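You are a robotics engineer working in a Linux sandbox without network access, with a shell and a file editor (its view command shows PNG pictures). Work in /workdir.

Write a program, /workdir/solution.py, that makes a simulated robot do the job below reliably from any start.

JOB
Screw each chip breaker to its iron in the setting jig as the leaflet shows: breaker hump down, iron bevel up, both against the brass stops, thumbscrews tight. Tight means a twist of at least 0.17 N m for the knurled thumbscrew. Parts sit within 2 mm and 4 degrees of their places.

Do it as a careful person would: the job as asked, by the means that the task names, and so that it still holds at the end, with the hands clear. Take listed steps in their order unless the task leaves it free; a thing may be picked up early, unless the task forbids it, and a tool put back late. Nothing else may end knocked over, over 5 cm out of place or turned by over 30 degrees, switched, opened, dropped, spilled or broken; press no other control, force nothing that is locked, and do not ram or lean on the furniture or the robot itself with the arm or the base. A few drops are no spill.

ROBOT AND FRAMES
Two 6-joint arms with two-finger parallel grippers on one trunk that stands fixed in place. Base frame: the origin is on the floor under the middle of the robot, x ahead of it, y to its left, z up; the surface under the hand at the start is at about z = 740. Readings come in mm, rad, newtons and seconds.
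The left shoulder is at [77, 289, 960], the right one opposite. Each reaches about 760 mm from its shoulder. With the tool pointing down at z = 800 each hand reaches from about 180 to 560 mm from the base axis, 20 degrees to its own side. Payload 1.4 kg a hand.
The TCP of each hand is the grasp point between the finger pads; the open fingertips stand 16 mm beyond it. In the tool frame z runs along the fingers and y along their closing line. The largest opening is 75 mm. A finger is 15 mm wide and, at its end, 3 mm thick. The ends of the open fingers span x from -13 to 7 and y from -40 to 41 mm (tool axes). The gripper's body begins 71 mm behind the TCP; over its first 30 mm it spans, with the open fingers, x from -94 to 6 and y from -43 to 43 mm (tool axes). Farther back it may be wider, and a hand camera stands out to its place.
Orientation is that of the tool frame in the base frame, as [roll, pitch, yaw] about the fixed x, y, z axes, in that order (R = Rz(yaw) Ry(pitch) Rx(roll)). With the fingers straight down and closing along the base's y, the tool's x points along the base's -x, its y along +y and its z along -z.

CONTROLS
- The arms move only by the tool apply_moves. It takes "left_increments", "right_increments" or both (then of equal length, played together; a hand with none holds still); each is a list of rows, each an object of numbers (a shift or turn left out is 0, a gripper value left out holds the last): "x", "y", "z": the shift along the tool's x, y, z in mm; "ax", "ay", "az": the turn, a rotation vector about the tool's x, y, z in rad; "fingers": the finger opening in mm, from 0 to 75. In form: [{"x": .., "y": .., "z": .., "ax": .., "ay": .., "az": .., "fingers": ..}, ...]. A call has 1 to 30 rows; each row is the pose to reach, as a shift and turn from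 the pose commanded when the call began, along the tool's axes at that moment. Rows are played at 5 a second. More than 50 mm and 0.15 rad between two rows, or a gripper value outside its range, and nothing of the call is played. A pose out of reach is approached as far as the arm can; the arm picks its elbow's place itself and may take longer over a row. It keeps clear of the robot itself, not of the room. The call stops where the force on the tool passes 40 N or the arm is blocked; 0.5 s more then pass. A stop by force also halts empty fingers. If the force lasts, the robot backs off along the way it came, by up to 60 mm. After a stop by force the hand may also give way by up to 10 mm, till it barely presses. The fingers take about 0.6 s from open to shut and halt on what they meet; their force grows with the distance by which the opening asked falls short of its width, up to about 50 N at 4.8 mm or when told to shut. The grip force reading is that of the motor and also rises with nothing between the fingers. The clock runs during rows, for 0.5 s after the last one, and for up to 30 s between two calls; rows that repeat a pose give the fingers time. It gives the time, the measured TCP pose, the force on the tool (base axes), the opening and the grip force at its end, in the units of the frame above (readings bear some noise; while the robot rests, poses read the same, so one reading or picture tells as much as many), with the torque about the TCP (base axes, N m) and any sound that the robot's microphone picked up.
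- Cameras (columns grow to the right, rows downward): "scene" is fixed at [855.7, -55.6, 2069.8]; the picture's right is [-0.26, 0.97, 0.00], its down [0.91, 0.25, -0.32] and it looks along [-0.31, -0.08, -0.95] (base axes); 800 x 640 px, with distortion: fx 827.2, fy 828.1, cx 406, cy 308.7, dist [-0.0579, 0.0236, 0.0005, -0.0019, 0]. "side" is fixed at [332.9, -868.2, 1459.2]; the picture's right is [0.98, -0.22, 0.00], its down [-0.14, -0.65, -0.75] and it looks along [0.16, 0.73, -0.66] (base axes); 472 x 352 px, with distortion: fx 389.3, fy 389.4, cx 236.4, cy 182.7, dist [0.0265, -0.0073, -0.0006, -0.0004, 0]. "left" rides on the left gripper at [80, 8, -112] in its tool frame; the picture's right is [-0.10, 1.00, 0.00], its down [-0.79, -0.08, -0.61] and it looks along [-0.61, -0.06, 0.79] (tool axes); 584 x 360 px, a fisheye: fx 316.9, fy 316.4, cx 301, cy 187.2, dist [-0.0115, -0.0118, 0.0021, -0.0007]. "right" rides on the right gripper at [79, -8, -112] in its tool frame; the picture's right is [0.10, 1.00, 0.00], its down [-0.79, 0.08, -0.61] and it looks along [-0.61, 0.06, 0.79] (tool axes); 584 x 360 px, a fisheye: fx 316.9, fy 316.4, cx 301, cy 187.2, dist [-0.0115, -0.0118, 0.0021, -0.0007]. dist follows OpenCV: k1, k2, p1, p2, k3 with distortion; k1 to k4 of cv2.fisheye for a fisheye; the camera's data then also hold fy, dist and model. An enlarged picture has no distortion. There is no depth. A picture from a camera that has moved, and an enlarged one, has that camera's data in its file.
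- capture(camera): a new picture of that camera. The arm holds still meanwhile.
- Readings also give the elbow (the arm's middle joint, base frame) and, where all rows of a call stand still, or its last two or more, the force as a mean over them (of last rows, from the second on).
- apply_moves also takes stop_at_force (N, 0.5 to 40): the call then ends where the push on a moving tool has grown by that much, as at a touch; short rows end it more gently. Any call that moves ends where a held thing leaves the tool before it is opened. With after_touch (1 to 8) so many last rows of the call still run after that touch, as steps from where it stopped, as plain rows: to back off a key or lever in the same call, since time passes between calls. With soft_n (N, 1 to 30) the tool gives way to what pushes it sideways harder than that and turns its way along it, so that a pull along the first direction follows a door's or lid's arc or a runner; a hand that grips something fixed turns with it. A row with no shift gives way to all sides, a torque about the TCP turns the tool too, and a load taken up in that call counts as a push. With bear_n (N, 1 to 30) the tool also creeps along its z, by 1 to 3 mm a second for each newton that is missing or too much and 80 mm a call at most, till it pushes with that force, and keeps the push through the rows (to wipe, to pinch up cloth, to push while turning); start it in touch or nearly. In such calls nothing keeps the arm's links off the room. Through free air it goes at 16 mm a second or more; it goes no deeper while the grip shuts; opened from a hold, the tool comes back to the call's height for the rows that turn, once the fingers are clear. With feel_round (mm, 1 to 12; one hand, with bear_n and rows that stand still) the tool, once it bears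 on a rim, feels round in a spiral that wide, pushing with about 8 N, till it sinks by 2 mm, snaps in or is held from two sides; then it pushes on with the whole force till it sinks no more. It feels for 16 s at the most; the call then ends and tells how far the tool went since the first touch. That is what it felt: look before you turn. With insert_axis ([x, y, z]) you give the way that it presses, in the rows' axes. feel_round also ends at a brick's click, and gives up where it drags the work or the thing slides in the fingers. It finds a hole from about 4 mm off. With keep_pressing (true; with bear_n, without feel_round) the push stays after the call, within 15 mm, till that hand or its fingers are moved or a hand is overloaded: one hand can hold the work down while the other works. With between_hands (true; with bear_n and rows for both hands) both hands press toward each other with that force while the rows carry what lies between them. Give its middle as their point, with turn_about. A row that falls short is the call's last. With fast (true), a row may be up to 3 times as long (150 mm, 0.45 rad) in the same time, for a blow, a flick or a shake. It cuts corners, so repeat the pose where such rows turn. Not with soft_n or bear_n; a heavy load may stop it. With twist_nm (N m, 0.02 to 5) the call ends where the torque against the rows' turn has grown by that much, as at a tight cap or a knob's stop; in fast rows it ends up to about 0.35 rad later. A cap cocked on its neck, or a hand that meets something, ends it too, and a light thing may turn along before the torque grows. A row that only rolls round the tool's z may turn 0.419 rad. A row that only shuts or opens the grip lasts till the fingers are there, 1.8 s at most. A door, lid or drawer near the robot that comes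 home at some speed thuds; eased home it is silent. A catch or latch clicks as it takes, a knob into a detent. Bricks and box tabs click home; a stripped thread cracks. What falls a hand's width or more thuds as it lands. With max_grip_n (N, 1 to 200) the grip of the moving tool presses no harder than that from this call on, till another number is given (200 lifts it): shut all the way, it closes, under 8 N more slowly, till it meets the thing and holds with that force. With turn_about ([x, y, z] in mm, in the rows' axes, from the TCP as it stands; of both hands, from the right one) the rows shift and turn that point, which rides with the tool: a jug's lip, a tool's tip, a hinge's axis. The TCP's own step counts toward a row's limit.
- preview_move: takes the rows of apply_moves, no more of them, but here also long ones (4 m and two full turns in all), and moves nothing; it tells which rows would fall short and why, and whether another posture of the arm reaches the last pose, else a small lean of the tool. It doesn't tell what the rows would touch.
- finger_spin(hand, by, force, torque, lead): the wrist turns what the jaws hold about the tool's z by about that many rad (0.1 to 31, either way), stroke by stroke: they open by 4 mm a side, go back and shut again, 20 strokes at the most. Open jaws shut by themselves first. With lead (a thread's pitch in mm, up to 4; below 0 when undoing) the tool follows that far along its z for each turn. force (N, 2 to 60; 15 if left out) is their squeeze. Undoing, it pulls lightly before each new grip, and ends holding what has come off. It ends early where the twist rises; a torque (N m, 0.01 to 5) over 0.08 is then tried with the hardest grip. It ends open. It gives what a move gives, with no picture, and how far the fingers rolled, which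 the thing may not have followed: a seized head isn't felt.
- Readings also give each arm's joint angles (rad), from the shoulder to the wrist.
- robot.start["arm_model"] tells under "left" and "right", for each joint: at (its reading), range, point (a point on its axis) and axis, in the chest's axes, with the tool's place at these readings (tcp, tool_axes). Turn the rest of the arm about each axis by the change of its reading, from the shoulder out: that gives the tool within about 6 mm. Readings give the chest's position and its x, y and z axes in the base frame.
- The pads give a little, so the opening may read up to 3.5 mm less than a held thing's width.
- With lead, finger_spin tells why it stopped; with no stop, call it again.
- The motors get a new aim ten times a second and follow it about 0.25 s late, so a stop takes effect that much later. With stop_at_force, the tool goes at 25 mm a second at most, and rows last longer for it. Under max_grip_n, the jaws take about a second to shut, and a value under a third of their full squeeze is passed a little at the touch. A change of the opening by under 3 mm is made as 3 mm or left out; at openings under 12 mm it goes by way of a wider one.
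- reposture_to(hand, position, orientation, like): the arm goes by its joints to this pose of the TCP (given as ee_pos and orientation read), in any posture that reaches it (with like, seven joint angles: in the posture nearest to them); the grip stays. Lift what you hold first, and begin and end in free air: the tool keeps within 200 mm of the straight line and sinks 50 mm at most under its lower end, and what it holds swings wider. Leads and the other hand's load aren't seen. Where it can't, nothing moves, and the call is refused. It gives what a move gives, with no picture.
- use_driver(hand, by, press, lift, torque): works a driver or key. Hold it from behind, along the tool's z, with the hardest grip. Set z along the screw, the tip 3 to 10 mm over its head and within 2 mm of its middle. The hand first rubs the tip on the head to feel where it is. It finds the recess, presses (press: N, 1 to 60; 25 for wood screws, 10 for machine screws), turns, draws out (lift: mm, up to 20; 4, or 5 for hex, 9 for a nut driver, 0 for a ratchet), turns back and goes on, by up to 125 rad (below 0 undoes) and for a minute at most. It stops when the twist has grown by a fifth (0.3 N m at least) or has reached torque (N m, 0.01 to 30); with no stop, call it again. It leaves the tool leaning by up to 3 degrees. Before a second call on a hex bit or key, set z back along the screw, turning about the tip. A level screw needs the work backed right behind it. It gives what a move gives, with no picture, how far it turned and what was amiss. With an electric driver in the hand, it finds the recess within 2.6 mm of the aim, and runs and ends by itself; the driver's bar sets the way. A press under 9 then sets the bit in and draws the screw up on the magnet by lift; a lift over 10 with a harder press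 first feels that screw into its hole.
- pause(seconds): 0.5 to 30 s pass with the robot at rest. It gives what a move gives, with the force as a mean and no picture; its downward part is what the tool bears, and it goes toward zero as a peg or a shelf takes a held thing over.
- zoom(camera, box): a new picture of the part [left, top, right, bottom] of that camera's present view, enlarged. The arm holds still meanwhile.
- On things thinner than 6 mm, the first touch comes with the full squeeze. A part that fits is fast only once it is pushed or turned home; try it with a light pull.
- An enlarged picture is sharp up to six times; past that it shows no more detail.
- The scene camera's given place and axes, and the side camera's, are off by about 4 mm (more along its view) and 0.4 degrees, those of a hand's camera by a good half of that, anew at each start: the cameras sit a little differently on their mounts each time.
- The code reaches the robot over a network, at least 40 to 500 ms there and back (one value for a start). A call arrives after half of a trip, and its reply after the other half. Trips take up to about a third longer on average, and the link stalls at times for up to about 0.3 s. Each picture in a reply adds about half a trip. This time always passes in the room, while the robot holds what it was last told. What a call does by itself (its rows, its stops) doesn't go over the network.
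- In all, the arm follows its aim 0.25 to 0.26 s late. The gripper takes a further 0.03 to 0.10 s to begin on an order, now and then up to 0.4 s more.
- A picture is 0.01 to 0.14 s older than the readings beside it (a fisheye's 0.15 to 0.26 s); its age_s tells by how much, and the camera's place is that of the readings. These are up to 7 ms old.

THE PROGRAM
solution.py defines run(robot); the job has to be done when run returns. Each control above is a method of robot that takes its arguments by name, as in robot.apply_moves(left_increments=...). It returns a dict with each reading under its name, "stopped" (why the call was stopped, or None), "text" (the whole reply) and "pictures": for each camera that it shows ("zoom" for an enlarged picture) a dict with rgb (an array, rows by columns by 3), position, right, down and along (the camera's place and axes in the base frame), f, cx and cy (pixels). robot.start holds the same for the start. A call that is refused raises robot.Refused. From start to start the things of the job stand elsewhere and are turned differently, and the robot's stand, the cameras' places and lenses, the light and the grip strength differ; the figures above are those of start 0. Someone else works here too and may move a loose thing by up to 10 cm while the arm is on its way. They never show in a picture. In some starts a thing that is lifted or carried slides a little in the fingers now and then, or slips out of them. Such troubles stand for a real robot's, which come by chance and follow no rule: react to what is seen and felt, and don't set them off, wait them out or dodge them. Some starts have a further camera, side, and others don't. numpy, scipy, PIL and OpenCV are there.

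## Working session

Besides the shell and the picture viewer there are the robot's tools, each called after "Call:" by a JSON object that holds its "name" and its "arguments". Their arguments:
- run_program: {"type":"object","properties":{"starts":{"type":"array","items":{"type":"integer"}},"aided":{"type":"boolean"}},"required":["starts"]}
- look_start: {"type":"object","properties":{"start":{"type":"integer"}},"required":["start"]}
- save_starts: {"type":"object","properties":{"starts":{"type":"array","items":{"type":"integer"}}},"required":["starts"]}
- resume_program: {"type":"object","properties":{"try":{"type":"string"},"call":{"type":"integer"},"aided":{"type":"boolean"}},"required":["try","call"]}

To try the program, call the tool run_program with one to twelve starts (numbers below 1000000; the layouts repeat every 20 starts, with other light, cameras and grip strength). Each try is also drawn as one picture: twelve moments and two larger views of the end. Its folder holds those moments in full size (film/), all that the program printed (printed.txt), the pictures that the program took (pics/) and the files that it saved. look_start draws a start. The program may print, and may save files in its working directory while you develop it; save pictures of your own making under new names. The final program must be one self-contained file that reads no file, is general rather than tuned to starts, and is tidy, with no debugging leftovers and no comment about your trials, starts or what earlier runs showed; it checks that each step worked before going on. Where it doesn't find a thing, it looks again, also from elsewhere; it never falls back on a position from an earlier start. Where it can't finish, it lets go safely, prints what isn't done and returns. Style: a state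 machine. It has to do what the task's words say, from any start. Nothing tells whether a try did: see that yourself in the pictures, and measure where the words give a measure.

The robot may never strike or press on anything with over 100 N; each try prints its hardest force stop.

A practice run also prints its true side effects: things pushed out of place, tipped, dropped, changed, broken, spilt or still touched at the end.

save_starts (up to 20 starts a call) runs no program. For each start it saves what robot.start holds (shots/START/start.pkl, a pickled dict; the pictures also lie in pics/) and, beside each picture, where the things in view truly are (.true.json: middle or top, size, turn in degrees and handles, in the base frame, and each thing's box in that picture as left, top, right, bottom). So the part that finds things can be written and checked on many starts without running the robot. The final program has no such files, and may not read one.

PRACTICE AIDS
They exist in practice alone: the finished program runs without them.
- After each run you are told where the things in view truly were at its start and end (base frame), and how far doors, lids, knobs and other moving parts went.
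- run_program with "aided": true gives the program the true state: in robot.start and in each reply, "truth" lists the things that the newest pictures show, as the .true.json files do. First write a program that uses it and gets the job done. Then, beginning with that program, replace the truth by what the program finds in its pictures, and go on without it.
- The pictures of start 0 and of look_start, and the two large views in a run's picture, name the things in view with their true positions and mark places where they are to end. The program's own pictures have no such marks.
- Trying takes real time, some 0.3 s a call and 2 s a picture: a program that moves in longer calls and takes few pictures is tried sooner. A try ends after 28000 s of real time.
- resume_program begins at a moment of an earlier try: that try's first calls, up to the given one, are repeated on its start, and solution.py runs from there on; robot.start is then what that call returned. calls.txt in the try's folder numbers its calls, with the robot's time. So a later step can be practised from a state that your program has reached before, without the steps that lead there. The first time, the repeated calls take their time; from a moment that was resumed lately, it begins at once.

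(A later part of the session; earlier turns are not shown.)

```bash
cd /workdir; cat src/f_job.py
```

```text
# -------------------------------------------------------------------------------- the job

SEARCH_SPOTS = np.array([(-270, 110, 10), (-270, -110, 10), (-260, 0, 10), (-110, 0, 25),
                         (-120, 200, 15), (-120, -210, 15), (-280, 280, 10), (-280, -280, 10)], float)
BEARING_SPOTS = np.array([(-140, 40, 20), (-130, 150, 15), (-90, 0, 20), (-180, 0, 15), (-130, 80, 15)])
TWIST, TIGHT = 0.3, 0.17
MOST_TROUBLES, MOST_MOVES = 25, 70


class Job:
    """The state machine: each state is a method that does one step and returns the next state."""

    def __init__(self, robot):
        self.robot, self.bench = robot, Bench(robot)
        self.move = self.screw = self.stroke = None
        self.troubles = self.moves = self.searches = self.strokes = self.stops = 0
        self.setbacks = {thing: 0 for thing in self.bench.things}
        self.checked = []

    def run(self):
        state = self.get_bearings
        while state:
            try:
                state = state()
            except (Trouble, self.robot.Refused) as trouble:
                print(f"{state.__name__}: {trouble}")
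                self.troubles += 1
                if state == self.give_up:
                    break
                state = self.recover if self.troubles < MOST_TROUBLES else self.give_up
        self.report()

    # finding the way about

    def get_bearings(self):
        """Finds the station and the plates, and learns where each hand truly is."""
        bench = self.bench
        bench.notice(bench.overview(), bench.things)
        for arm in bench.arms:
            views = bench.tour(BEARING_SPOTS * (1, arm.side, 1), [arm], 130)
            if len(list(islice((view for view in views if view.matched), 3))) < 2:
                raise Trouble(f"the {arm.name} hand's camera doesn't make out the jig")
        return self.choose

    def due(self):
        """The things that the leaflet's present step still asks for."""
        bench = self.bench
        for step in (bench.breakers, bench.irons):
            if not all(plate.seated for plate in step):
                return [plate for plate in step if not plate.seated]
            if step not in self.checked:
                return []
        return [screw for screw in bench.screws if not screw.tight]

    def goals(self, thing):
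        if isinstance(thing, Plate):
            return [thing.seat]
        taken = [screw.bay for screw in self.bench.screws if screw is not thing]
        return [self.hole(bay) for bay in BAYS if bay not in taken]

    def hole(self, bay):
        """The place of a screw that stands on the first turn of the thread in a bay's breaker."""
        breaker = self.bench.breakers[BAYS.index(bay)]
        middle = carry(breaker.seat, (breaker.front - Plate.HOLE_BACK) * X)
        return shift(*middle[:2], Screw.TIGHT_HEIGHT + Screw.TURNS * Screw.PITCH)

    def choose(self):
        """Picks the next move."""
        due = self.due()
        if not due:
            return self.check_jig
        if self.moves > MOST_MOVES:
            return self.give_up
        for thing in due:
            if isinstance(thing, Screw) and thing.seated:
                self.screw = thing
                return self.reach_screw
        if any(thing.place is None for thing in due) and self.searches < 3:
            return self.search
        best = None
        for thing in sorted((each for each in due if each.place is not None),
                            key=lambda each: (self.setbacks[each], each.place[0, 3])):
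            move = self.bench.next_move(thing, self.goals(thing), min(self.setbacks[thing], 3) / 2)
            best = min(move, best or move, key=lambda each: each.cost)
            if best.cost < 4:
                break
        if best is None or np.isinf(best.cost):
            for thing in due:
                thing.place = None
            self.searches = 0
            raise Trouble(f"no way is known to fetch the {due[0].name}")
        self.move, self.moves = best, self.moves + 1
        return self.approach

    def search(self):
        """Looks for what is missing: from above, and with the hands' cameras from several sides."""
        bench, due = self.bench, self.due()
        self.searches += 1
        for view in chain([bench.overview()], bench.tour(SEARCH_SPOTS)):
            bench.notice(view, due)
            if all(thing.place is not None for thing in due):
                self.searches = 0
                break
        return self.choose

    def sight(self, arm, thing):
        """Measures a lying thing anew from where the hand is; tells whether it was seen."""
        bench = self.bench
        view = bench.look(arm)
        sighting = bench.sighting(thing, view, thing.place)
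        if sighting.rating < FOUND:
            sighting = bench.sighting(thing, view)
        thing.place = sighting.place if sighting.rating > FOUND else None
        return thing.place is not None

    # moving a thing

    def approach(self):
        """Brings the hand over the thing and makes sure that it still lies as planned for."""
        bench, (_, thing, arm, hand, _, way) = self.bench, self.move
        planned = thing.place
        bench.travel(arm, shift(z=HOVER) @ hand, 30 if way is None else thing.opening)
        if not self.sight(arm, thing):
            raise Trouble(f"the {thing.name} is no longer where it was")
        self.move = bench.next_move(thing, self.goals(thing), min(self.setbacks[thing], 3) / 2) \
            if self.has_strayed(thing, planned) else bench.adjusted(self.move, planned)
        if np.isinf(self.move.cost):
            return self.choose
        if (self.move.arm is not arm or (self.move.way is None) != (way is None)
                or np.dot(apart(self.move.hand, hand), (1, 60)) > 20):
            self.moves += 1
            return self.approach if self.moves <= MOST_MOVES else self.give_up
        return self.drag if way is None else self.grasp

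    @staticmethod
    def has_strayed(thing, planned):
        axis = 0 if isinstance(thing, Plate) else 2
        return (apart(thing.place, planned)[0] > 2.5
                or np.linalg.norm((thing.place - planned)[:3, axis]) > 4 * DEG)

    def come_down(self):
        """Lowers the hand to just over its place on the thing, by a last look at both."""
        bench, (_, thing, arm, hand, _, _) = self.bench, self.move
        planned = thing.place
        arm.go(shift(z=14) @ hand, pace=12)
        if not self.sight(arm, thing) or apart(thing.place, planned)[0] > 6:
            raise Trouble(f"the {thing.name} has moved")
        self.move = bench.adjusted(self.move, planned)
        arm.settle(shift(z=14) @ self.move.hand)
        return self.move.hand

    def drag(self):
        """Draws a plate that lies too far off toward the robot."""
        hand = self.come_down()
        _, plate, arm, _, goal, _ = self.move
        before, pull = plate.place, shift(x=goal[0, 3] - plate.place[0, 3] - 3)
        arm.go(shift(z=-10) @ hand, pull @ shift(z=-11) @ hand, pace=6)
        plate.place = goal
        arm.go(pull @ shift(z=HOVER) @ hand, pace=10)
        if not self.sight(arm, plate) or apart(plate.place, before)[0] < 8:
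            raise Trouble(f"the {plate.name} didn't follow the fingers")
        return self.choose

    def grasp(self):
        hand = self.come_down()
        bench, (_, thing, arm, _, _, _) = self.bench, self.move
        if carry(hand, hand_points(thing.width, thing.width))[:, 2].min() < 1.5:
            arm.go(shift(z=-3) @ hand, pace=4)
        else:
            arm.go(hand, pace=4)
            arm.settle(hand, tries=2)
        arm.grip(0, thing.GRIP_FORCE)
        bench.held, bench.in_hand = thing, inverse(arm.place) @ thing.place
        bench.in_hand[1, 3] = 0
        thing.seated = False
        self.check_hold()
        arm.go(shift(z=HOVER - 5) @ hand, pace=7)
        self.measure_hold()
        return self.carry

    def check_hold(self):
        thing, arm = self.bench.held, self.move.arm
        if not -3.5 < arm.opening - thing.width < 3:
            raise Trouble(f"the {thing.name} isn't in the fingers: they are {arm.opening:.1f} mm apart")

    def measure_hold(self):
        """Sees how the thing now sits in the fingers."""
        bench, arm = self.bench, self.move.arm
        self.check_hold()
        thing, view = bench.held, bench.look(arm)
        if isinstance(thing, Screw):
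            view = bench.enlarged(view, thing.place[:3, 3], 30)
        axes = np.kron(np.eye(2), arm.place[:3, :3])
        for slide, pitch in ((1.5, 2), (8, 10)):
            spread = np.diag([slide, 1.5, slide, 1.5 * DEG, pitch * DEG, 1.5 * DEG]) ** 2
            place, rating = thing.measure(view, thing.place, axes @ spread @ axes.T)
            if rating > FOUND:
                thing.place, bench.in_hand = place, inverse(arm.place) @ place
                return
        raise Trouble(f"the {thing.name} can't be made out in the fingers")

    def landing(self):
        """The hand's place that puts the held thing at its goal, or at a rest if that has none."""
        bench, (_, thing, arm, _, goal, _) = self.bench, self.move
        ground, points = bench.ground(), hand_points(thing.width, thing.opening)
        spins = pose(turn_about(Z, np.arange(0, 360, 10 if isinstance(thing, Screw) else 360) * DEG))
        for goals in (lambda: [goal], lambda: thing.rests(ground)):
            places = (np.reshape(goals(), (-1, 1, 4, 4)) @ spins).reshape(-1, 4, 4)
            hands = places @ inverse(bench.in_hand)
            costs = (effort(arm, shift(z=2) @ hands, points, ground)
                     + np.array([np.dot(apart(hand, arm.place), (0.003, 0.3)) for hand in hands]))
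            if np.isfinite(costs).any():
                self.move = self.move._replace(goal=places[costs.argmin()])
                return hands[costs.argmin()]
        raise Trouble(f"the {thing.name} sits too badly in the fingers")

    def carry(self):
        """Brings the held thing to just over its goal."""
        bench, arm = self.bench, self.move.arm
        for _ in range(4):
            hand = self.landing()
            bench.travel(arm, shift(z=HOVER - 8) @ hand)
            self.measure_hold()
            if np.dot(apart(self.landing(), hand), (1, 60)) < 15:
                break
        for _ in range(3):
            hand = self.landing()
            over = shift(z=11 if isinstance(bench.held, Plate) else 7) @ hand
            arm.go(over, pace=6)
            arm.settle(over)
            self.measure_hold()
            if np.dot(apart(self.landing(), hand), (1, 60)) < 5:
                break
        return self.set_down

    def set_down(self):
        """Lowers the held thing into its place and lets go. A plate is slid up to its stop."""
        bench, arm = self.bench, self.move.arm
        hand, thing, goal = self.landing(), bench.held, self.move.goal
        at_goal = any(apart(goal, each)[0] < 1 for each in self.goals(thing))
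        if isinstance(thing, Plate) and at_goal:
            pivot = shift(x=thing.front - 26)
            tipped = goal @ pivot @ pose(turn_about(Y, 2.2 * DEG * (not thing.is_iron))) @ inverse(pivot)
            back = shift(x=-1.2 if thing.is_iron else -2.5) @ tipped @ inverse(bench.in_hand)
            arm.settle(shift(z=11) @ back)
            arm.go(shift(z=-1) @ back, shift(x=3.5, z=-2) @ tipped @ inverse(bench.in_hand),
                   shift(x=3.5, z=-4) @ hand, pace=2)
        else:
            arm.settle(shift(z=7) @ hand, within=0.5)
            arm.go(shift(z=-1.5) @ hand, pace=2)
        self.check_hold()
        arm.grip(thing.opening)
        bench.held, thing.place = None, goal
        arm.go(shift(z=HOVER - 10) @ hand, pace=7)
        if not self.sight(arm, thing):
            raise Trouble(f"the {thing.name} isn't where it was put")
        if at_goal:
            self.judge(thing)
            if not thing.seated:
                self.setbacks[thing] += 1
        return self.choose

    def judge(self, thing):
        """Notes whether a thing, as last seen, sits in its place in the jig."""
        if isinstance(thing, Plate):
            off = carry(thing.place, thing.corners) - carry(thing.seat, thing.corners)
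            thing.seated = bool(np.linalg.norm(off, axis=1).max() < 2.0)
            thing.place = thing.seat if thing.seated else thing.place
        else:
            bays = [bay for bay in BAYS if thing.place[2, 2] > np.cos(12 * DEG)
                    and np.linalg.norm((self.hole(bay) - thing.place)[:3, 3] * (1, 1, 0.4)) < 3.5]
            thing.seated, thing.bay = bool(bays), bays[0] if bays else None

    # screwing down

    def reach_screw(self):
        """Brings the open fingers round the head of a screw that stands in its hole."""
        bench, screw = self.bench, self.screw
        self.stroke = bench.best_stroke(screw, min(self.setbacks[screw], 2) / 2)
        if np.isinf(self.stroke.cost):
            raise Trouble("no hand has room to turn the thumbscrew")
        arm, self.strokes, self.stops = self.stroke.arm, 0, 0
        self.move = Move(0, screw, arm, None, None, None)
        start = self.stroke_places()[0]
        bench.travel(arm, shift(z=HOVER - 10) @ start, screw.opening)
        if not self.sight_in_hole(arm, screw):
            raise Trouble("the thumbscrew doesn't stand in its hole")
        arm.go(shift(z=8) @ start, pace=5)
        bench.look(arm)
        arm.go(start, pace=4)
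        return self.turn_screw

    def stroke_places(self):
        _, _, lean, depth, yaws = self.stroke
        sunk = min(self.screw.turns + 0.5, Screw.TURNS) * Screw.PITCH
        return turning(self.hole(self.screw.bay)[:3, 3] - sunk * Z, yaws, lean, depth)

    def turn_screw(self):
        """One stroke. The screw is tight once it is run down and has twice stood the twist."""
        screw, arm, hands = self.screw, self.stroke.arm, self.stroke_places()
        if self.strokes % 5 == 0:
            self.bench.look(arm)
        arm.settle(hands[0], within=1.0, tries=2)
        arm.grip(0)
        if abs(arm.opening - screw.width) > 3:
            raise Trouble("the thumbscrew isn't between the fingers")
        before = arm.read
        stopped = arm.follow(arm.as_read(hands[1:]), twist_nm=TWIST) or ""
        swept = apart(before, arm.read)[1]
        arm.grip(screw.opening)
        screw.turns += swept / (2 * np.pi)
        self.strokes += 1
        self.stops = 0 if "torque" not in stopped else self.stops + 1 if swept < 15 * DEG else 1
        if self.stops >= 2 or screw.turns > Screw.TURNS + 1.5 or stopped and not self.stops:
            return self.leave_screw
        arm.follow(arm.as_read(hands[:int(swept / STROKE_STEP) + 1][::-1]))
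        return self.turn_screw

    def leave_screw(self):
        screw, arm = self.screw, self.stroke.arm
        arm.go(shift(z=HOVER - 10) @ arm.place, pace=7)
        if not self.sight_in_hole(arm, screw):
            raise Trouble("the thumbscrew is gone from its hole")
        if self.stops < 2:
            screw.turns = min(screw.turns, Screw.TURNS - 1)
            raise Trouble("the thumbscrew doesn't come tight")
        if screw.turns < Screw.TURNS - 0.5 and self.setbacks[screw] < 3:
            raise Trouble("the thumbscrew stops too soon")
        screw.tight = True
        return self.choose

    def sight_in_hole(self, arm, screw):
        """Tells whether a screw stands in its hole; if not, sees where else it has got to."""
        start = shift(z=-min(screw.turns, Screw.TURNS) * Screw.PITCH) @ self.hole(screw.bay)
        view = self.bench.enlarged(self.bench.look(arm), start[:3, 3], 30)
        place, rating = screw.measure(view, start, spread_of(1.5, 1, 3, 1))
        screw.place = place
        if rating > FOUND + 0.1 or self.sight(arm, screw):
            self.judge(screw)
        else:
            screw.seated, screw.bay = False, None
        screw.turns *= screw.seated
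        return screw.seated

    # checking and ending

    def check_jig(self):
        """With the arms away, sees from above that all plates laid so far sit in their places."""
        bench = self.bench
        step = bench.irons if bench.breakers in self.checked else bench.breakers
        view = bench.enlarged(bench.overview(), np.array([-100.0, -5, 28]), 135)
        match_station(view, pose(position=STATION_MIDDLE), spread_of(1, 1, 0.05, 0.2), 0)
        for plate in step:
            place, rating = plate.measure(view, plate.seat, spread_of(2, 0.3, 0.3, 1.5))
            plate.place = place if rating > FOUND - 0.15 else None
            plate.seated = False
            if plate.place is not None:
                self.judge(plate)
        if all(plate.seated for plate in step):
            if step in self.checked:
                return None
            self.checked.append(step)
        return self.choose

    def let_go(self):
        """Lowers whatever is held onto what lies below, opens the fingers and lifts the hand."""
        bench, arm = self.bench, self.move.arm
        thing = bench.held
        if thing and arm.opening > 8:
            spots = carry(arm.place, np.r_[carry(bench.in_hand, thing.skin[::20]),
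                                           hand_points(arm.opening, arm.opening)])
            drop = (spots[:, 2] - bench.ground().at(spots)).min() - 3
            if drop > 1:
                arm.go(shift(z=-drop) @ arm.place, pace=4)
        if thing:
            bench.held = thing.place = None
        arm.grip(min(max(arm.opening + 12, 36), 75))
        arm.go(arm.raised(arm.place, max(arm.place[2, 3] + 15, 75)), pace=10)

    def recover(self):
        if self.bench.station is None or any(arm.wood is None for arm in self.bench.arms):
            return self.get_bearings
        if self.move:
            self.setbacks[self.move.thing] += 1
            self.let_go()
            self.move = None
        return self.choose

    def give_up(self):
        if self.move:
            self.let_go()
        for arm in self.bench.arms:
            self.bench.park(arm)

    def report(self):
        bench = self.bench
        left = [f"the {plate.name} isn't in its place" for plate in bench.breakers + bench.irons
                if not plate.seated]
        left += [f"no thumbscrew is tight in the {bay.name} bay" for bay in BAYS
                 if not any(screw.tight and screw.bay is bay for screw in bench.screws)]
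        print("Not done: " + "; ".join(left) if left else "All three chip breakers are screwed on.")


def run(robot):
    Job(robot).run()
```

```bash
cd /workdir; cat src/e_bench.py
```

```text
# ---------------------------------------------------------------- the bench and the plans

HOVER, FOUND, STROKE_STEP = 30.0, 0.62, 6 * DEG
Move = namedtuple("Move", "cost thing arm hand goal way")
Stroke = namedtuple("Stroke", "cost arm lean depth yaws")


def clearance(places, points, ground):
    """From 0 to 3: how far the hand's points stay off the station and the things on it."""
    spots = carry(places, points)
    heights = spots[..., 2] - np.clip(0.12 * (8 - points[:, 2]), 0, 8)
    grade = sum((heights >= ground.at(spots, reach) - 0.1).all(-1) for reach in (1, 3, 5))
    return grade * (LEAFLET.room(carry(places, HAND_CORNERS)).min(-1) > 8)


def effort(arm, hands, points, ground):
    """What it costs to have the hand at each of some places: little with room and reach to spare."""
    cost = np.full(hands.shape[:-2], np.inf)
    fit = (hands[..., 2, 2] < -0.66) & (abs(hands[..., 2, 1]) < 0.36)
    fit[fit] = posture(arm.station @ hands[fit], arm.foot).margin > -25
    if fit.any():
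        cost[fit] = np.array([np.inf, 2.0, 0.5, 0])[clearance(hands[fit], points, ground)]
        fit = np.isfinite(cost)
    if fit.any():
        margin = np.minimum(arm.margin(hands[fit]), arm.margin(shift(z=HOVER) @ hands[fit]) + 4)
        cost[fit] += (np.where(margin < 8, np.inf, np.interp(margin, (8, 16, 35), (2, 0.6, 0)))
                      + 15 * hands[fit][:, 2, 1] ** 2 + 12 * (1 + hands[fit][:, 2, 2]) ** 2)
    return cost


def turning(screw, yaws, lean, depth):
    """The hand on an upright screw whose head is at a point."""
    return pose(position=screw) @ gripping(yaws, lean, depth)


class Bench:
    """What is known of the table, and the ways to look at it and to move over it."""

    def __init__(self, robot):
        self.robot, self.station, self.scene = robot, None, None
        self.arms = [Arm(robot, name) for name in ("left", "right")]
        self.breakers, self.irons = ([Plate(bay, is_iron) for bay in BAYS] for is_iron in (False, True))
        self.screws = [Screw() for _ in BAYS]
        self.things = self.irons[::-1] + self.breakers[::-1] + self.screws
        self.held = self.in_hand = None
        self.chance = np.random.default_rng(1)

    def ground(self, but=None):
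        """The relief of the station and of the things known to lie on it."""
        skins = [carry(thing.place, thing.skin) for thing in self.things
                 if thing.place is not None and thing not in (but, self.held)]
        return STATION_RELIEF.with_points(np.concatenate(skins)) if skins else STATION_RELIEF

    # moving

    def travel(self, arm, goal, fingers=None):
        """Up, across and down to a place, as low as is clear, with the other arm out of the way."""
        for other in self.arms:
            if other is not arm:
                self.park(other)
        points = hand_points(arm.opening, max(arm.opening, fingers or 0))
        if self.held:
            points = np.r_[points, carry(self.in_hand, self.held.skin[::40])]
        ground, start = self.ground(), arm.place
        for height in min(start[2, 3], goal[2, 3]) + np.array([0, 10, 20, 35, 55, 80, 110, 150, 200]):
            first, last = arm.raised(start, height), arm.raised(goal, height)
            route = arm.route(arm.as_read(first), arm.as_read(last), 25.0)
            spots = carry(inverse(arm.station) @ moved(route, arm.stray(route)), points)
            spare = 6 + np.minimum(0.08 * np.linalg.norm(route[:, :3, 3] - arm.read[:3, 3], axis=1), 14)
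            if ((spots[..., 2] - ground.at(spots, 10)).min(1) > spare).all() and (
                    LEAFLET.room(spots).min() > 3
                    and arm.leeway(route).min() > min(0, arm.leeway(arm.read))):
                break
        else:
            raise Trouble(f"no clear way for the {arm.name} arm")
        if apart(start, first)[0] > 4:
            arm.go(first, pace=25)
        arm.go(last, fingers=fingers)
        if apart(last, goal)[0] > 1:
            arm.go(goal, pace=20)

    def park(self, arm):
        if apart(arm.read, arm.parking)[0] > 40:
            if self.station is not None and arm.place[2, 3] < 150:
                arm.go(arm.raised(arm.place, 170), pace=25)
            arm.go_read([arm.parking], fingers=60)

    # looking

    def look(self, arm):
        """A picture of a hand's camera, which also tells where that hand truly is."""
        if self.held:
            self.held.place = arm.place @ self.in_hand
        view = arm.view(self.things)
        view.matched = arm.learn(view)
        if self.held:
            self.held.place = arm.place @ self.in_hand
        return view

    def viewpoint(self, arm, spot, gap):
        """A place of the hand from which its camera sees a spot and the jig, a new one each time."""
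        yaw, lean, gaps = grid_of(np.arange(-180, 180, 15) * DEG, np.array([-10, 5, 20, 32, 42]) * DEG,
                                  (gap, gap - 30, gap + 40))
        hands, points = pose(hand_axes(yaw, lean), spot) @ shift(z=-gaps), hand_points(60, 60)
        marks = carry(inverse(hands @ arm.mount), STATION_EDGES[0][::25])
        share = (abs(marks[..., :2]) < marks[..., 2:] * (1.1, 0.55)).all(-1).mean(1)
        target, ground, lowest = carry(self.station, spot - 30 * X), self.ground(), carry(hands, points)
        blocked = DECK.hit(target, (self.station @ hands @ arm.mount)[:, :3, 3] - target)[0] < 1
        blocked |= (lowest[..., 2] - ground.at(lowest, 10)).min(1) < 25
        cost = (effort(arm, hands, points, ground) - 2 * np.sqrt(share) + abs(gaps - gap) / 60
                + 1.2 * self.chance.random(len(hands)) + np.where(blocked, np.inf, 0))
        return cost.min() + (apart(arm.read, arm.parking)[0] < 40), arm, hands[cost.argmin()]

    def tour(self, spots, arms=None, gap=110.0):
        """Views of the hands' cameras at those of some spots that one can be pointed at."""
        for spot in spots:
            cost, arm, hand = min((self.viewpoint(arm, spot, gap) for arm in arms or self.arms),
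                                  key=lambda option: option[0])
            if np.isfinite(cost):
                self.travel(arm, hand)
                yield self.look(arm)

    def overview(self):
        """A picture of the scene camera with both arms parked. The first finds the station."""
        for arm in self.arms:
            self.park(arm)
        picture = self.robot.capture(camera="scene")["pictures"]["scene"]
        camera, pivot = camera_place(picture), pose(position=STATION_MIDDLE)
        if self.scene is None:
            views = [View(picture, "scene", inverse(guess) @ camera) for guess in station_guesses(picture)]
            fits = [match_station(view, pivot, spread_of(4, 8, 0.6, 1.2)) for view in views]
            fit, view = max(zip(fits, views), key=lambda each: each[0].matched)
            if fit.share < 0.3:
                raise Trouble("the setting jig isn't to be seen")
            station = camera @ inverse(view.place)
            self.station = pose(turn_about(Z, turn_vector(station[:3, :3])[2]),
                                (*station[:2, 3], TABLE_HEIGHT))
            for arm in self.arms:
                arm.station = self.station
            self.scene = (view.place @ inverse(camera), view.wood_colour())
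        return View(picture, "scene", self.scene[0] @ camera, (), self.things, self.scene[1])

    def enlarged(self, view, spot, radius):
        """A closer look at a part of a view that is still the camera's present one."""
        picture = self.robot.zoom(camera=view.camera, box=view.box_round(spot, radius))["pictures"]["zoom"]
        swing = pose(camera_place(view.lens)[:3, :3].T @ camera_place(picture)[:3, :3])
        own = [(body, inverse(swing) @ place) for body, place in view.own]
        return View(picture, view.camera, view.place @ swing, own, self.things, view.wood)

    def sighting(self, thing, view, near=None):
        """The best match of a lying thing in a view: near a place, or else anywhere."""
        ground, best = self.ground(but=thing), Sighting(None, 0.0)
        if isinstance(thing, Plate):
            return thing.sighting(view, ground, near)
        for place in [pose(position=spot) for spot in thing.spots(view, ground)] if near is None else [near]:
            if best.rating < FOUND and view.frames(place[:3, 3]):
                best = thing.sighting(self.enlarged(view, place[:3, 3], 30), ground, place)
        return best

    def notice(self, view, things):
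        """Looks in a view for those of some things whose place isn't known."""
        for thing in things:
            if thing.place is None and view.wood is not None:
                sighting = self.sighting(thing, view)
                if sighting.rating > FOUND:
                    thing.place = sighting.place

    # planning

    def efforts(self, thing, place, ground):
        """The cost of each arm's every way to hold the thing at a place, and the hand's places."""
        hands, points = place @ thing.holds, hand_points(thing.width, thing.opening)
        costs = np.stack([effort(arm, hands, points, ground) for arm in self.arms])
        return costs.min(2), hands[np.arange(len(hands)), costs.argmin(2)]

    def next_move(self, thing, goals, wavering=0.0):
        """The first move of the best plan that brings a thing to one of some goals."""
        ground = self.ground(but=thing)
        places = [thing.place] + list(goals)
        costs, hands = zip(*(self.efforts(thing, place, ground) for place in places))
        own = thing.hold_costs + wavering * self.chance.random(costs[0].shape)
        costs, drags = np.array(costs), []
        if (costs[0] + costs[1:] + own).min() > 3:
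            drags = self.drags(thing, ground) if isinstance(thing, Plate) else []
            places += thing.rests(ground) + [drag.goal for drag in drags]
            costs = np.r_[costs, np.reshape([self.efforts(thing, place, ground)[0]
                                             for place in places[len(costs):]], (-1, *own.shape))]
        to_go = np.full(len(places), np.inf)
        for _ in range(3):
            to_go[1:1 + len(goals)] = 0
            ends = costs + to_go[:, None, None] + own
            ends[len(places) - len(drags):] = np.inf
            to_go = 3 + (costs + ends.min(0)).min((1, 2))
        totals = costs[0] + ends[1:]
        goal, arm, way = np.unravel_index(totals.argmin(), totals.shape)
        moves = [Move(totals.min(), thing, self.arms[arm], hands[0][arm, way], places[goal + 1], way)]
        moves += [drag._replace(cost=drag.cost + rest - 3)
                  for drag, rest in zip(drags, to_go[len(places) - len(drags):])]
        return min(moves, key=lambda move: move.cost)

    @staticmethod
    def adjusted(move, planned):
        """The move with its hand carried along to where the thing has now been seen."""
        thing = move.thing
        change = change_between(planned, thing.place)
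        if isinstance(thing, Screw):
            change[3:] = np.cross(planned[:3, 2], thing.place[:3, 2])
        return move._replace(hand=moved(planned, change) @ inverse(planned) @ move.hand)

    def drags(self, plate, ground):
        """Moves that draw a plate toward the robot under the fingertips, over what it lies on."""
        aside, yaw, lean = grid_of((-12, 0, 12), np.arange(-45, 46, 15) * DEG,
                                   np.array([10, 20, 28, 35, 42]) * DEG)
        spots = carry(plate.place, np.outer(aside, Y))
        hands = pose(hand_axes(yaw, lean), spots + Z) @ shift(x=-7.0, z=-FINGERTIP)
        points, moves = hand_points(30, 30), []
        for arm in self.arms:
            start = effort(arm, hands, points, ground) + yaw ** 2 + abs(aside) / 40
            for distance in np.arange(15, 200, 15):
                goal = shift(x=-distance) @ plate.place
                firm = plate.lies_firmly(goal[None].copy(), ground)[0]
                if not firm or ground.at(carry(goal, plate.dots), 8).max() > goal[2, 3] - 1.5:
                    break
                cost = start + effort(arm, shift(x=-distance) @ hands, points, ground) / 2
                if np.isfinite(cost.min()) and distance >= 30:
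                    moves.append(Move(1 + cost.min() / 2 + distance / 200, plate, arm,
                                      hands[cost.argmin()], goal, None))
        return moves

    def best_stroke(self, screw, wavering=0.0):
        """The arm, lean and sweep of the hand with which a screw in the jig is best turned."""
        ground, options = self.ground(but=screw), []
        head = np.r_[screw.place[:2, 3], Screw.TIGHT_HEIGHT]
        points = hand_points(screw.width, screw.opening)
        for arm, lean in product(self.arms, np.array([12, 20, 27, 33, 38, 43]) * DEG):
            depth = (4.6 - 6 * np.sin(lean)) / np.cos(lean)
            heading = posture(self.station @ turning(head, 0, lean, depth), arm.foot).joints[0]
            yaws = heading + np.arange(18, -19, -1) * STROKE_STEP
            costs = effort(arm, turning(head + Z, yaws, lean, depth), points, ground)
            for first, count in product(range(len(yaws)), range(5, 25, 2)):
                if first + count < len(yaws):
                    sweep = slice(first, first + count + 1)
                    cost = 25 / count + costs[sweep].max() / 2 + abs(yaws[sweep].mean() - heading) / 3
                    options.append(Stroke(cost + wavering * self.chance.random(), arm, lean, depth,
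                                          yaws[sweep]))
        return min(options, key=lambda option: option.cost)
```

```bash
cd /workdir; cat src/d_arm.py; cat dev/harness.py
```

```text
# ----------------------------------------------------------------------------------- arms

UPPER_ARM, FOREARM, SHOULDER_OUT, WRIST_LINK = 264.0, 252.3, 20.0, 73.8
WRIST_IN_TOOL = np.array([-44.0, 0.0, -166.5])
ERROR_SPREAD = np.r_[[0.05] * 6, [0.02] * 4, [15] * 3, [0.005] * 3, [3] * 3, [0.006] * 3]
LOCAL_SPREAD = np.r_[[1.0] * 3, [0.3 * DEG] * 3]
TRAIL_RANGE = np.array([(-4, -4, -2, -0.04, -0.04, -0.04), (4, 4, 14, 0.04, 0.04, 0.04)])
Posture = namedtuple("Posture", "joints margin points axes")


def posture(place, foot):
    """The joints that bring the tool to a place (base frame), and the room left to their ends."""
    tool_x, tool_y, tool_z = np.moveaxis(place[..., :3, :3], -1, 0)
    wrist = place[..., :3, :3] @ WRIST_IN_TOOL + place[..., :3, 3] - foot
    out = unit(wrist * (1, 1, 0))
    side = np.cross(Z, out)
    pitch = np.arctan2(dot(tool_z, out), -tool_z[..., 2])
    swing = np.arcsin(np.clip(dot(tool_z, side), -1, 1))
    cos, sin = np.cos(pitch)[..., None], np.sin(pitch)[..., None]
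    swing_axis = out * cos + Z * sin
    roll = np.arctan2(dot(swing_axis, tool_y), -dot(swing_axis, tool_x))
    knuckle = wrist - WRIST_LINK * (out * sin - Z * cos)
    ahead, up = dot(knuckle, out) - SHOULDER_OUT, knuckle[..., 2]
    span = np.hypot(ahead, up)
    elbow = np.arccos(np.clip((span ** 2 - UPPER_ARM ** 2 - FOREARM ** 2)
                              / (2 * UPPER_ARM * FOREARM), -1, 1))
    shoulder = np.arctan2(ahead, up) - np.arctan2(FOREARM * np.sin(elbow),
                                                  UPPER_ARM + FOREARM * np.cos(elbow))
    bend = np.pi - pitch - shoulder - elbow
    angles = [1.536 - abs(bend - 0.24), 2.059 - abs(roll), 2.7 - elbow, 1.5 - abs(swing)]
    margin = np.minimum(UPPER_ARM + FOREARM - span, 150 * np.min(angles, 0))
    root = SHOULDER_OUT * out
    middle = root + UPPER_ARM * (out * np.sin(shoulder)[..., None] + Z * np.cos(shoulder)[..., None])
    heading = np.arctan2(out[..., 1], out[..., 0])
    return Posture(np.stack([heading, shoulder, elbow, bend, swing, roll], -1), margin,
                   foot + np.stack([0 * root, root, middle, knuckle, wrist, wrist], -2),
                   np.stack([Z + 0 * out, side, side, side, swing_axis, tool_z], -2))


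def joint_slopes(place, stance):
    """How the tool shifts and turns with each joint."""
    lever = place[..., None, :3, 3] - stance.points
    return np.swapaxes(np.concatenate([np.cross(stance.axes, lever), stance.axes], -1), -1, -2)


def error_slopes(place, foot):
    """How the tool strays from its reading with joint offsets, sag, and the arm's two ends."""
    stance = posture(place, foot)
    joints = joint_slopes(place, stance)
    weight_at = place[..., :3, :3] @ (-44, 0, -100) + place[..., :3, 3]
    load = dot(np.cross(weight_at[..., None, :] - stance.points, -Z), stance.axes) / 300
    ends = np.zeros(place.shape[:-2] + (6, 12))
    ends[..., :3, 0:3] = ends[..., 3:, 3:6] = np.eye(3)
    ends[..., :3, 3:6] = np.cross((place[..., :3, 3] - foot)[..., None, :], np.eye(3))
    ends[..., :3, 6:9] = ends[..., 3:, 9:12] = place[..., :3, :3]
    return np.concatenate([joints, (joints * load[..., None, :])[..., 1:5], ends], -1)


def split_yaw(rotation, near):
    """A tool's yaw, within half a turn of near, and the rest of its turn from pointing down."""
    yaw = np.arctan2(-rotation[1, 0] - rotation[0, 1], rotation[1, 1] - rotation[0, 0])
    yaw = near + (yaw - near + np.pi) % (2 * np.pi) - np.pi
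    return yaw, turn_vector(hand_axes(yaw).T @ rotation)


class Arm:
    """One arm with its camera. Places are the true ones, in the station's frame."""

    def __init__(self, robot, name):
        start = robot.start
        self.robot, self.name = robot, name
        self.side = 1 if name == "left" else -1
        self.foot = np.add(start["chest position"],
                           np.multiply(start["arm_model"][name]["point"][0], (1, 1, 0)))
        self.station = np.eye(4)
        self.take(start)
        self.command = self.read
        self.mount = inverse(self.read) @ camera_place(start["pictures"][name])
        self.wood = None
        self.error = np.zeros(len(ERROR_SPREAD) + 6)
        self.doubt = np.diag(np.r_[ERROR_SPREAD, LOCAL_SPREAD] ** 2)
        self.learnt_at = posture(self.read, self.foot).joints

    def take(self, reply):
        """Notes the readings of a reply."""
        def reading(key):
            return np.array(reply[f"{self.name}_{key}"], float)

        self.read = pose(Rotation.from_euler("xyz", reading("orientation")).as_matrix(),
                         reading("ee_pos"))
        self.opening = float(reading("grip_width"))
        self.force, self.torque = reading("force"), reading("wrist_torque")

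    def kinship(self, read):
        """How much of the last picture's local error still holds at a reading."""
        gap = posture(read, self.foot).joints - self.learnt_at
        return np.exp(-np.linalg.norm(gap, axis=-1) / 0.8)

    def stray(self, read):
        return (error_slopes(read, self.foot) @ self.error[:-6]
                + self.kinship(read)[..., None] * self.error[-6:])

    @property
    def place(self):
        return inverse(self.station) @ moved(self.read, self.stray(self.read))

    def as_read(self, place, rounds=3):
        """What the arm reads when its tool is at a place."""
        read = true = self.station @ place
        for _ in range(rounds):
            read = moved(true, -self.stray(read))
        return read

    def leeway(self, read):
        """How far a reading is from the end of the arm's reach and from the robot's deck."""
        deck = DECK.room(carry(read, HAND_CORNERS)).min(-1)
        return np.minimum(posture(read, self.foot).margin, 2 * deck)

    def margin(self, place):
        deck = DECK.room(carry(self.station @ place, HAND_CORNERS)).min(-1)
        return np.minimum(self.leeway(self.as_read(place, 1)), 2 * deck)

    def learn(self, view):
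        """Finds the view's true place by the station's edges, and the arm's error by that."""
        keep = np.r_[np.ones(len(ERROR_SPREAD)), [self.kinship(self.read) * 0.98] * 6]
        error, doubt = self.error * keep, self.doubt * np.outer(keep, keep)
        doubt[-6:, -6:] += np.diag(LOCAL_SPREAD ** 2 * (1 - keep[-6:] ** 2))
        slopes = (np.kron(np.eye(2), self.station[:3, :3].T)
                  @ np.c_[error_slopes(self.read, self.foot), np.eye(6)])
        spread = slopes @ doubt @ slopes.T
        fit = match_station(view, self.place, spread + np.diag(LOCAL_SPREAD ** 2) / 2)
        if fit.matched >= 40 and fit.share >= 0.45:
            gain = doubt @ slopes.T @ np.linalg.inv(spread)
            left = np.linalg.inv(np.linalg.inv(spread) + fit.information)
            self.error = error + gain @ fit.change
            self.doubt = doubt - gain @ (spread - left) @ gain.T
            self.learnt_at = posture(self.read, self.foot).joints
            seen = self.station @ view.place @ inverse(self.mount)
            self.error[-6:] += change_between(self.station @ self.place, seen)
            if self.wood is None:
                self.wood = view.wood = view.wood_colour()
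            return True
        view.place = self.place @ self.mount
        return False

    def view(self, things):
        """A picture of the hand's camera, taken once the arm has come to rest."""
        self.take(self.robot.pause(seconds=0.5))
        picture = self.robot.capture(camera=self.name)["pictures"][self.name]
        own = [(hand_body(self.opening), inverse(self.mount)), (DECK, inverse(self.read @ self.mount))]
        return View(picture, self.name, self.place @ self.mount, own, things, self.wood)

    def route(self, start, goal, pace):
        """Readings along the way between two, a row apart, with a soft start and end."""
        ends = (start, goal)
        (yaw, tilt), (end_yaw, end_tilt) = (
            split_yaw(end[:3, :3], posture(end, self.foot).joints[0]) for end in ends)
        step = goal[:3, 3] - start[:3, 3]
        angle = np.hypot(end_yaw - yaw, np.linalg.norm(end_tilt - tilt))
        count = int(np.ceil(1.4 * max(np.linalg.norm(step) / pace, angle / 0.14, 1)))
        time = np.arange(1, count + 1) / count
        part = 0.4 * time + 0.3 * (1 - np.cos(np.pi * time))
        axes = hand_axes(yaw + part * (end_yaw - yaw)) @ turn(tilt + np.outer(part, end_tilt - tilt))
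        line = start[:3, 3] + np.outer(part, step)
        inward = unit((self.foot - line) * (1, 1, 0)) * np.sin(np.pi * part)[:, None]
        needed = min(8, *(self.leeway(end) - 1 for end in ends))
        routes = [pose(axes, line + bulge * inward) for bulge in (0, 10, 20, 40, -20, -40, 70)
                  if abs(bulge) <= 3 * count]
        return max(routes, key=lambda route: min(self.leeway(route).min(), needed))

    def play(self, commands, fingers=None, **options):
        """Sends the tool through some commanded poses; tells why it was stopped, if so."""
        steps = []
        for last, command in zip([self.command] + commands, commands):
            change = change_between(last, command)
            count = int(max(np.divide(apart(last, command), (48, 0.148)))) + 1
            steps += [moved(last, change * (index + 1) / count) for index in range(count)]
        for first in range(0, len(steps), 30):
            some = np.array(steps[first:first + 30])
            rows = [dict(zip(("x", "y", "z", "ax", "ay", "az"), row))
                    for row in change_between(np.eye(4), inverse(self.command) @ some).tolist()]
            if fingers is not None:
                rows[0]["fingers"] = float(fingers)
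            reply = self.robot.apply_moves(**{f"{self.name}_increments": rows}, **options)
            self.take(reply)
            strayed = np.dot(apart(self.read, some[-1]), (1, 100)) > 8 and "out of reach" in reply["text"]
            self.command = self.read if reply["stopped"] or strayed else some[-1]
            if reply["stopped"] or strayed:
                return reply["stopped"] or "out of reach"
        return None

    def follow(self, readings, fingers=None, **options):
        """Leads the tool through some readings, allowing for how far it trails its command."""
        trail = change_between(self.read, self.command).clip(*TRAIL_RANGE)
        commands = list(moved(readings, trail))
        return self.play(commands + commands[-1:], fingers, **options)

    def go_read(self, goals, fingers=None, pace=35.0):
        if self.leeway(np.array(goals)).min() < 0:
            raise Trouble(f"the {self.name} arm can't reach that far")
        routes = [self.route(start, goal, pace) for start, goal in zip([self.read] + goals, goals)]
        stopped = self.follow(np.concatenate(routes), fingers)
        if stopped:
            raise Trouble(f"the {self.name} arm didn't get there: {stopped}")

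    def go(self, *places, fingers=None, pace=35.0):
        self.go_read([self.as_read(place) for place in places], fingers, pace)

    def settle(self, place, within=0.7, tries=3):
        """Takes out what the soft joints leave between the tool and a place."""
        for _ in range(tries):
            miss = change_between(self.read, self.as_read(place))
            if np.linalg.norm(miss * (1, 1, 1, 80, 80, 80)) < within:
                break
            self.play([moved(self.command, 0.6 * miss)] * 2)

    def grip(self, opening, force=200):
        self.play([self.command] * 4, opening, max_grip_n=force)

    def raised(self, place, height):
        """A place lifted to a height, and drawn in as far as the arm's reach then asks."""
        inward = unit((carry(inverse(self.station), self.foot) - place[:3, 3]) * (1, 1, 0))
        places = pose(position=np.outer((0, 5, 10, 20, 30, 45, 60, -15, -30), inward)
                      + max(height - place[2, 3], 0) * Z) @ place
        return places[np.minimum(self.margin(places), 6).argmax()]

    @property
    def parking(self):
        """The reading at which the arm is out of the way and out of the scene camera's view."""
        return pose(hand_axes(45 * DEG * self.side), (240, 470 * self.side, 1000))
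import os; os.environ['OMP_NUM_THREADS']=os.environ['OPENBLAS_NUM_THREADS']='1'
import lib,pickle,copy,traceback,sys,time,io
from lib import *
cv2.setNumThreads(1)
class Rec2:
    def __init__(s,robot):
        s._r=robot; s.start=robot.start; s.Refused=robot.Refused; s.n=0; s.f=open('rec.pkl','wb'); s.t=open('log.txt','w'); s.truth=robot.start.get('truth') or []; s.t0=time.time(); s.time=0; s.seen={}
    def put(s,kind,data): pickle.dump((s.n,kind,data),s.f); s.f.flush()
    def say(s,*a): print(f'[{s.n} {s.time:.0f}]',*a,file=s.t,flush=True)
    def __getattr__(s,name):
        def call(**k):
            r=getattr(s._r,name)(**k); s.n+=1; s.time=r.get('time_s',s.time)
            if r.get('truth'): s.truth=r['truth']
            if r.get('stopped'): s.say('STOPPED',r['stopped'][:90])
            for l in r['text'].split('\n'):
                if 'out of reach' in l or l and not l.startswith(('left','right','time_s','chest','taken','stopped','stops so','truth')) and 'f, cx and cy' not in l: s.say('TEXT',l[:160])
            for c,p in (r.get('pictures') or {}).items(): p['n']=s.n; os.makedirs('im',exist_ok=True); cv2.imwrite(f'im/{s.n:03d}.png',p['rgb'][...,::-1],[cv2.IMWRITE_PNG_COMPRESSION,1])
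            s.put('call',(name,k,{a:b for a,b in r.items() if a not in('pictures','text')})); return r
        return call
def f3(p):
    return '(%.1f %.1f %.1f'%tuple(p[:3,3])+' y%.1f t%.1f@%.0f)'%(np.arctan2(p[1,0],p[0,0])/DEG,np.arccos(np.clip(p[2,2],-1,1))/DEG,np.arctan2(p[1,2],p[0,2])/DEG)
def fh(p):
    return '(%.0f %.0f %.0f'%tuple(p[:3,3])+' yaw%.0f lean%.0f cant%.0f)'%(np.arctan2(-p[0,1],p[1,1])/DEG,np.arcsin(-p[2,0])/DEG,np.arcsin(p[2,1])/DEG)
def tname(t): return t.name.replace('chip breaker','B').replace('iron','I').replace('thumb','')
def meta(v): return dict(lens={k:x for k,x in v.lens.items() if k!='rgb'},place=v.place,hand=(getattr(v,'opening',36),v.own[0][1],v.own[1][1]) if v.own else None,wood=v.wood,things=[t.place for t in v.things])
def main(robot,s0=None,resume=None,patch=None):
    R=Rec2(robot); J0=None
    cwd=os.getcwd(); 
    try: s0=int(cwd.split('start')[-1].split('_')[0]) if s0 is None else s0
    except Exception: pass
    if resume:
        R.start=shot(s0%20); job=Job(R); snap=[(n,d) for n,k,d in load('/workdir/runs/'+resume[0]) if k=='snap' and n==resume[1]][-1][1]; R.n=resume[1]
        restore(job,snap); first=snap['state']
    else: job=Job(R); first=None
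    B=job.bench; J0=Jof(s0)
    lib.print=lambda *a: R.say('PRINT',*a)
    def tru(t,p):
        c=[x for x in R.truth if x['name'].replace('plane ','').replace('knurled ','')==t.name]
        if not c or p is None: return ''
        x=min(c,key=lambda x:np.linalg.norm(x['centre']-J0-p[:3,3])); q=x['centre']-J0
        return 'true(%.0f %.0f %.0f y%.0f t%s top%.0f)'%(*q,x['yaw']+180,x.get('tilt'),x['foot_top_z'][1]-740)
    def wrap(cls,name,after):
        f=getattr(cls,name)
        def g(self,*a,**k):
            r=f(self,*a,**k); after(self,r,*a,**k); return r
        setattr(cls,name,g)
    depth=[0]
    def aft_meas(t,r,view,start,spread):
        if sys._getframe(2).f_code.co_name!='sighting':
            c=change_between(start,r.place); R.say('  measure',tname(t),f3(r.place),'r%.2f'%r.rating,'d',c[:3].round(1),(c[3:]/DEG).round(1),tru(t,r.place)); R.put('measure',dict(view=meta(view),thing=B.things.index(t),start=start,spread=spread,result=tuple(r)))
    wrap(Thing,'measure',aft_meas); wrap(Screw,'measure',aft_meas)
    def aft_sight(t,r,view,ground,near=None):
        R.say('  sighting',tname(t),'near' if near is not None else 'any',r.place is not None and f3(r.place),'r%.2f'%r.rating,tru(t,r.place)); R.put('sighting',dict(view=meta(view),thing=B.things.index(t),near=near,result=tuple(r)))
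    wrap(Plate,'sighting',aft_sight); wrap(Screw,'sighting',aft_sight)
    def aft_view(a,v,*x): v.opening=a.opening
    wrap(Arm,'view',aft_view)
    wrap(Bench,'enlarged',lambda b,v,v0,*x: setattr(v,'opening',getattr(v0,'opening',36)))
    ms=lib.match_station; last=[None]
    def ms2(*a,**k): last[0]=ms(*a,**k); return last[0]
    lib.match_station=ms2
    ln=Arm.learn
    def learn(a,v):
        b=a.place; m=meta(v); st={k:copy.deepcopy(x) for k,x in a.__dict__.items() if k!='robot'}; ok=ln(a,v); c=change_between(b,a.place); R.say('  learn',a.name[0],'ok' if ok else 'FAIL',last[0].matched,'%.2f'%last[0].share,c[:3].round(1),(c[3:]/DEG).round(1),fh(a.place)); R.put('learn',dict(view=m,arm=st,ok=ok,place=v.place)); return ok
    Arm.learn=learn
    def aft_grip(a,r,o,*x,**k):
        if o==0: R.say('  grip %.1f'%a.opening)
    wrap(Arm,'grip',aft_grip)
    def aft_follow(a,r,reads,fingers=None,**k):
        if 'twist_nm' in k: R.say('  stroke %.2f'%job.screw.turns,fh(a.place),'T',a.torque.round(2),'F',a.force.round(0),tru(job.screw,job.screw.place))
    wrap(Arm,'follow',aft_follow)
    for name in STATES:
        def mk(name,f):
            def g(self):
                m=self.move; t=time.process_time()
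                if name in('choose','reach_screw','carry','set_down','grasp'): R.put('snap',snapshot(job,name))
                if name!='turn_screw': R.say(name.upper(),*((tname(m.thing),m.arm.name[0],'c%.1f'%m.cost,fh(m.hand),'->',f3(m.goal),'drag' if m.way is None else '') if name in('approach','grasp','drag') else ()))
                try: return f(self)
                except (Trouble,R.Refused) as e: R.say('TROUBLE',name,str(e)[:200]); raise
            g.__name__=name; setattr(Job,name,g)
        mk(name,getattr(Job,name))
    if first: job.get_bearings=getattr(job,first)
    if patch: patch(job,R)
    try: job.run()
    except Exception: R.say('CRASH',traceback.format_exc()); raise
    print('troubles',job.troubles,'moves',job.moves,'seated',sum(p.seated for p in B.things[:6]),'tight',sum(s.tight for s in B.screws),'t %.0f'%R.time)
    R.say('END troubles',job.troubles,'moves',job.moves,'tight',sum(s.tight for s in B.screws),'real %.0f cpu %.0f'%(time.time()-R.t0,time.process_time()))
STATES=[n for n in('get_bearings','choose','search','approach','drag','grasp','carry','set_down','reach_screw','turn_screw','leave_screw','check_jig','recover','give_up','nudge','turn_over') if hasattr(Job,n)]
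class P(pickle.Pickler):
    def persistent_id(s,o): return s.ids.get(id(o))
class U(pickle.Unpickler):
    def persistent_load(s,k): return s.objs[k]
def objs(job): B=job.bench; return [job,job.robot,B,*B.arms,*B.things,*BAYS,B.breakers,B.irons,B.screws,B.things,B.arms]
def snapshot(job,state):
    O=objs(job); f=io.BytesIO(); p=P(f); p.ids={id(o):i+1 for i,o in enumerate(O)}
    skip=('lines','parts','holds','skin','dots','rims','body','hulls','corners','hold_costs','seat','get_bearings')
    p.dump([{k:v for k,v in o.__dict__.items() if k not in skip} if hasattr(o,'__dict__') and o is not job.robot else None for o in O]); return dict(state=state,data=f.getvalue())
def restore(job,snap):
    O=objs(job); u=U(io.BytesIO(snap['data'])); u.objs={i+1:o for i,o in enumerate(O)}
    for o,d in zip(O,u.load()):
        if d: o.__dict__.update(d)
def rebuild(run,m,things):
    L=dict(m['lens']); L['rgb']=cv2.imread(f"/workdir/runs/{run}/im/{L['n']:03d}.png")[...,::-1]
    for t,p in zip(things,m['things']): t.place=p
    return View(L,'x',m['place'],[(hand_body(m['hand'][0]),m['hand'][1])]+[(DECK,x) for x in m['hand'][2:]] if m['hand'] else (),things,m['wood'])
def new_things():
    return [Plate(b,True) for b in BAYS][::-1]+[Plate(b,False) for b in BAYS][::-1]+[Screw() for _ in BAYS]
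```

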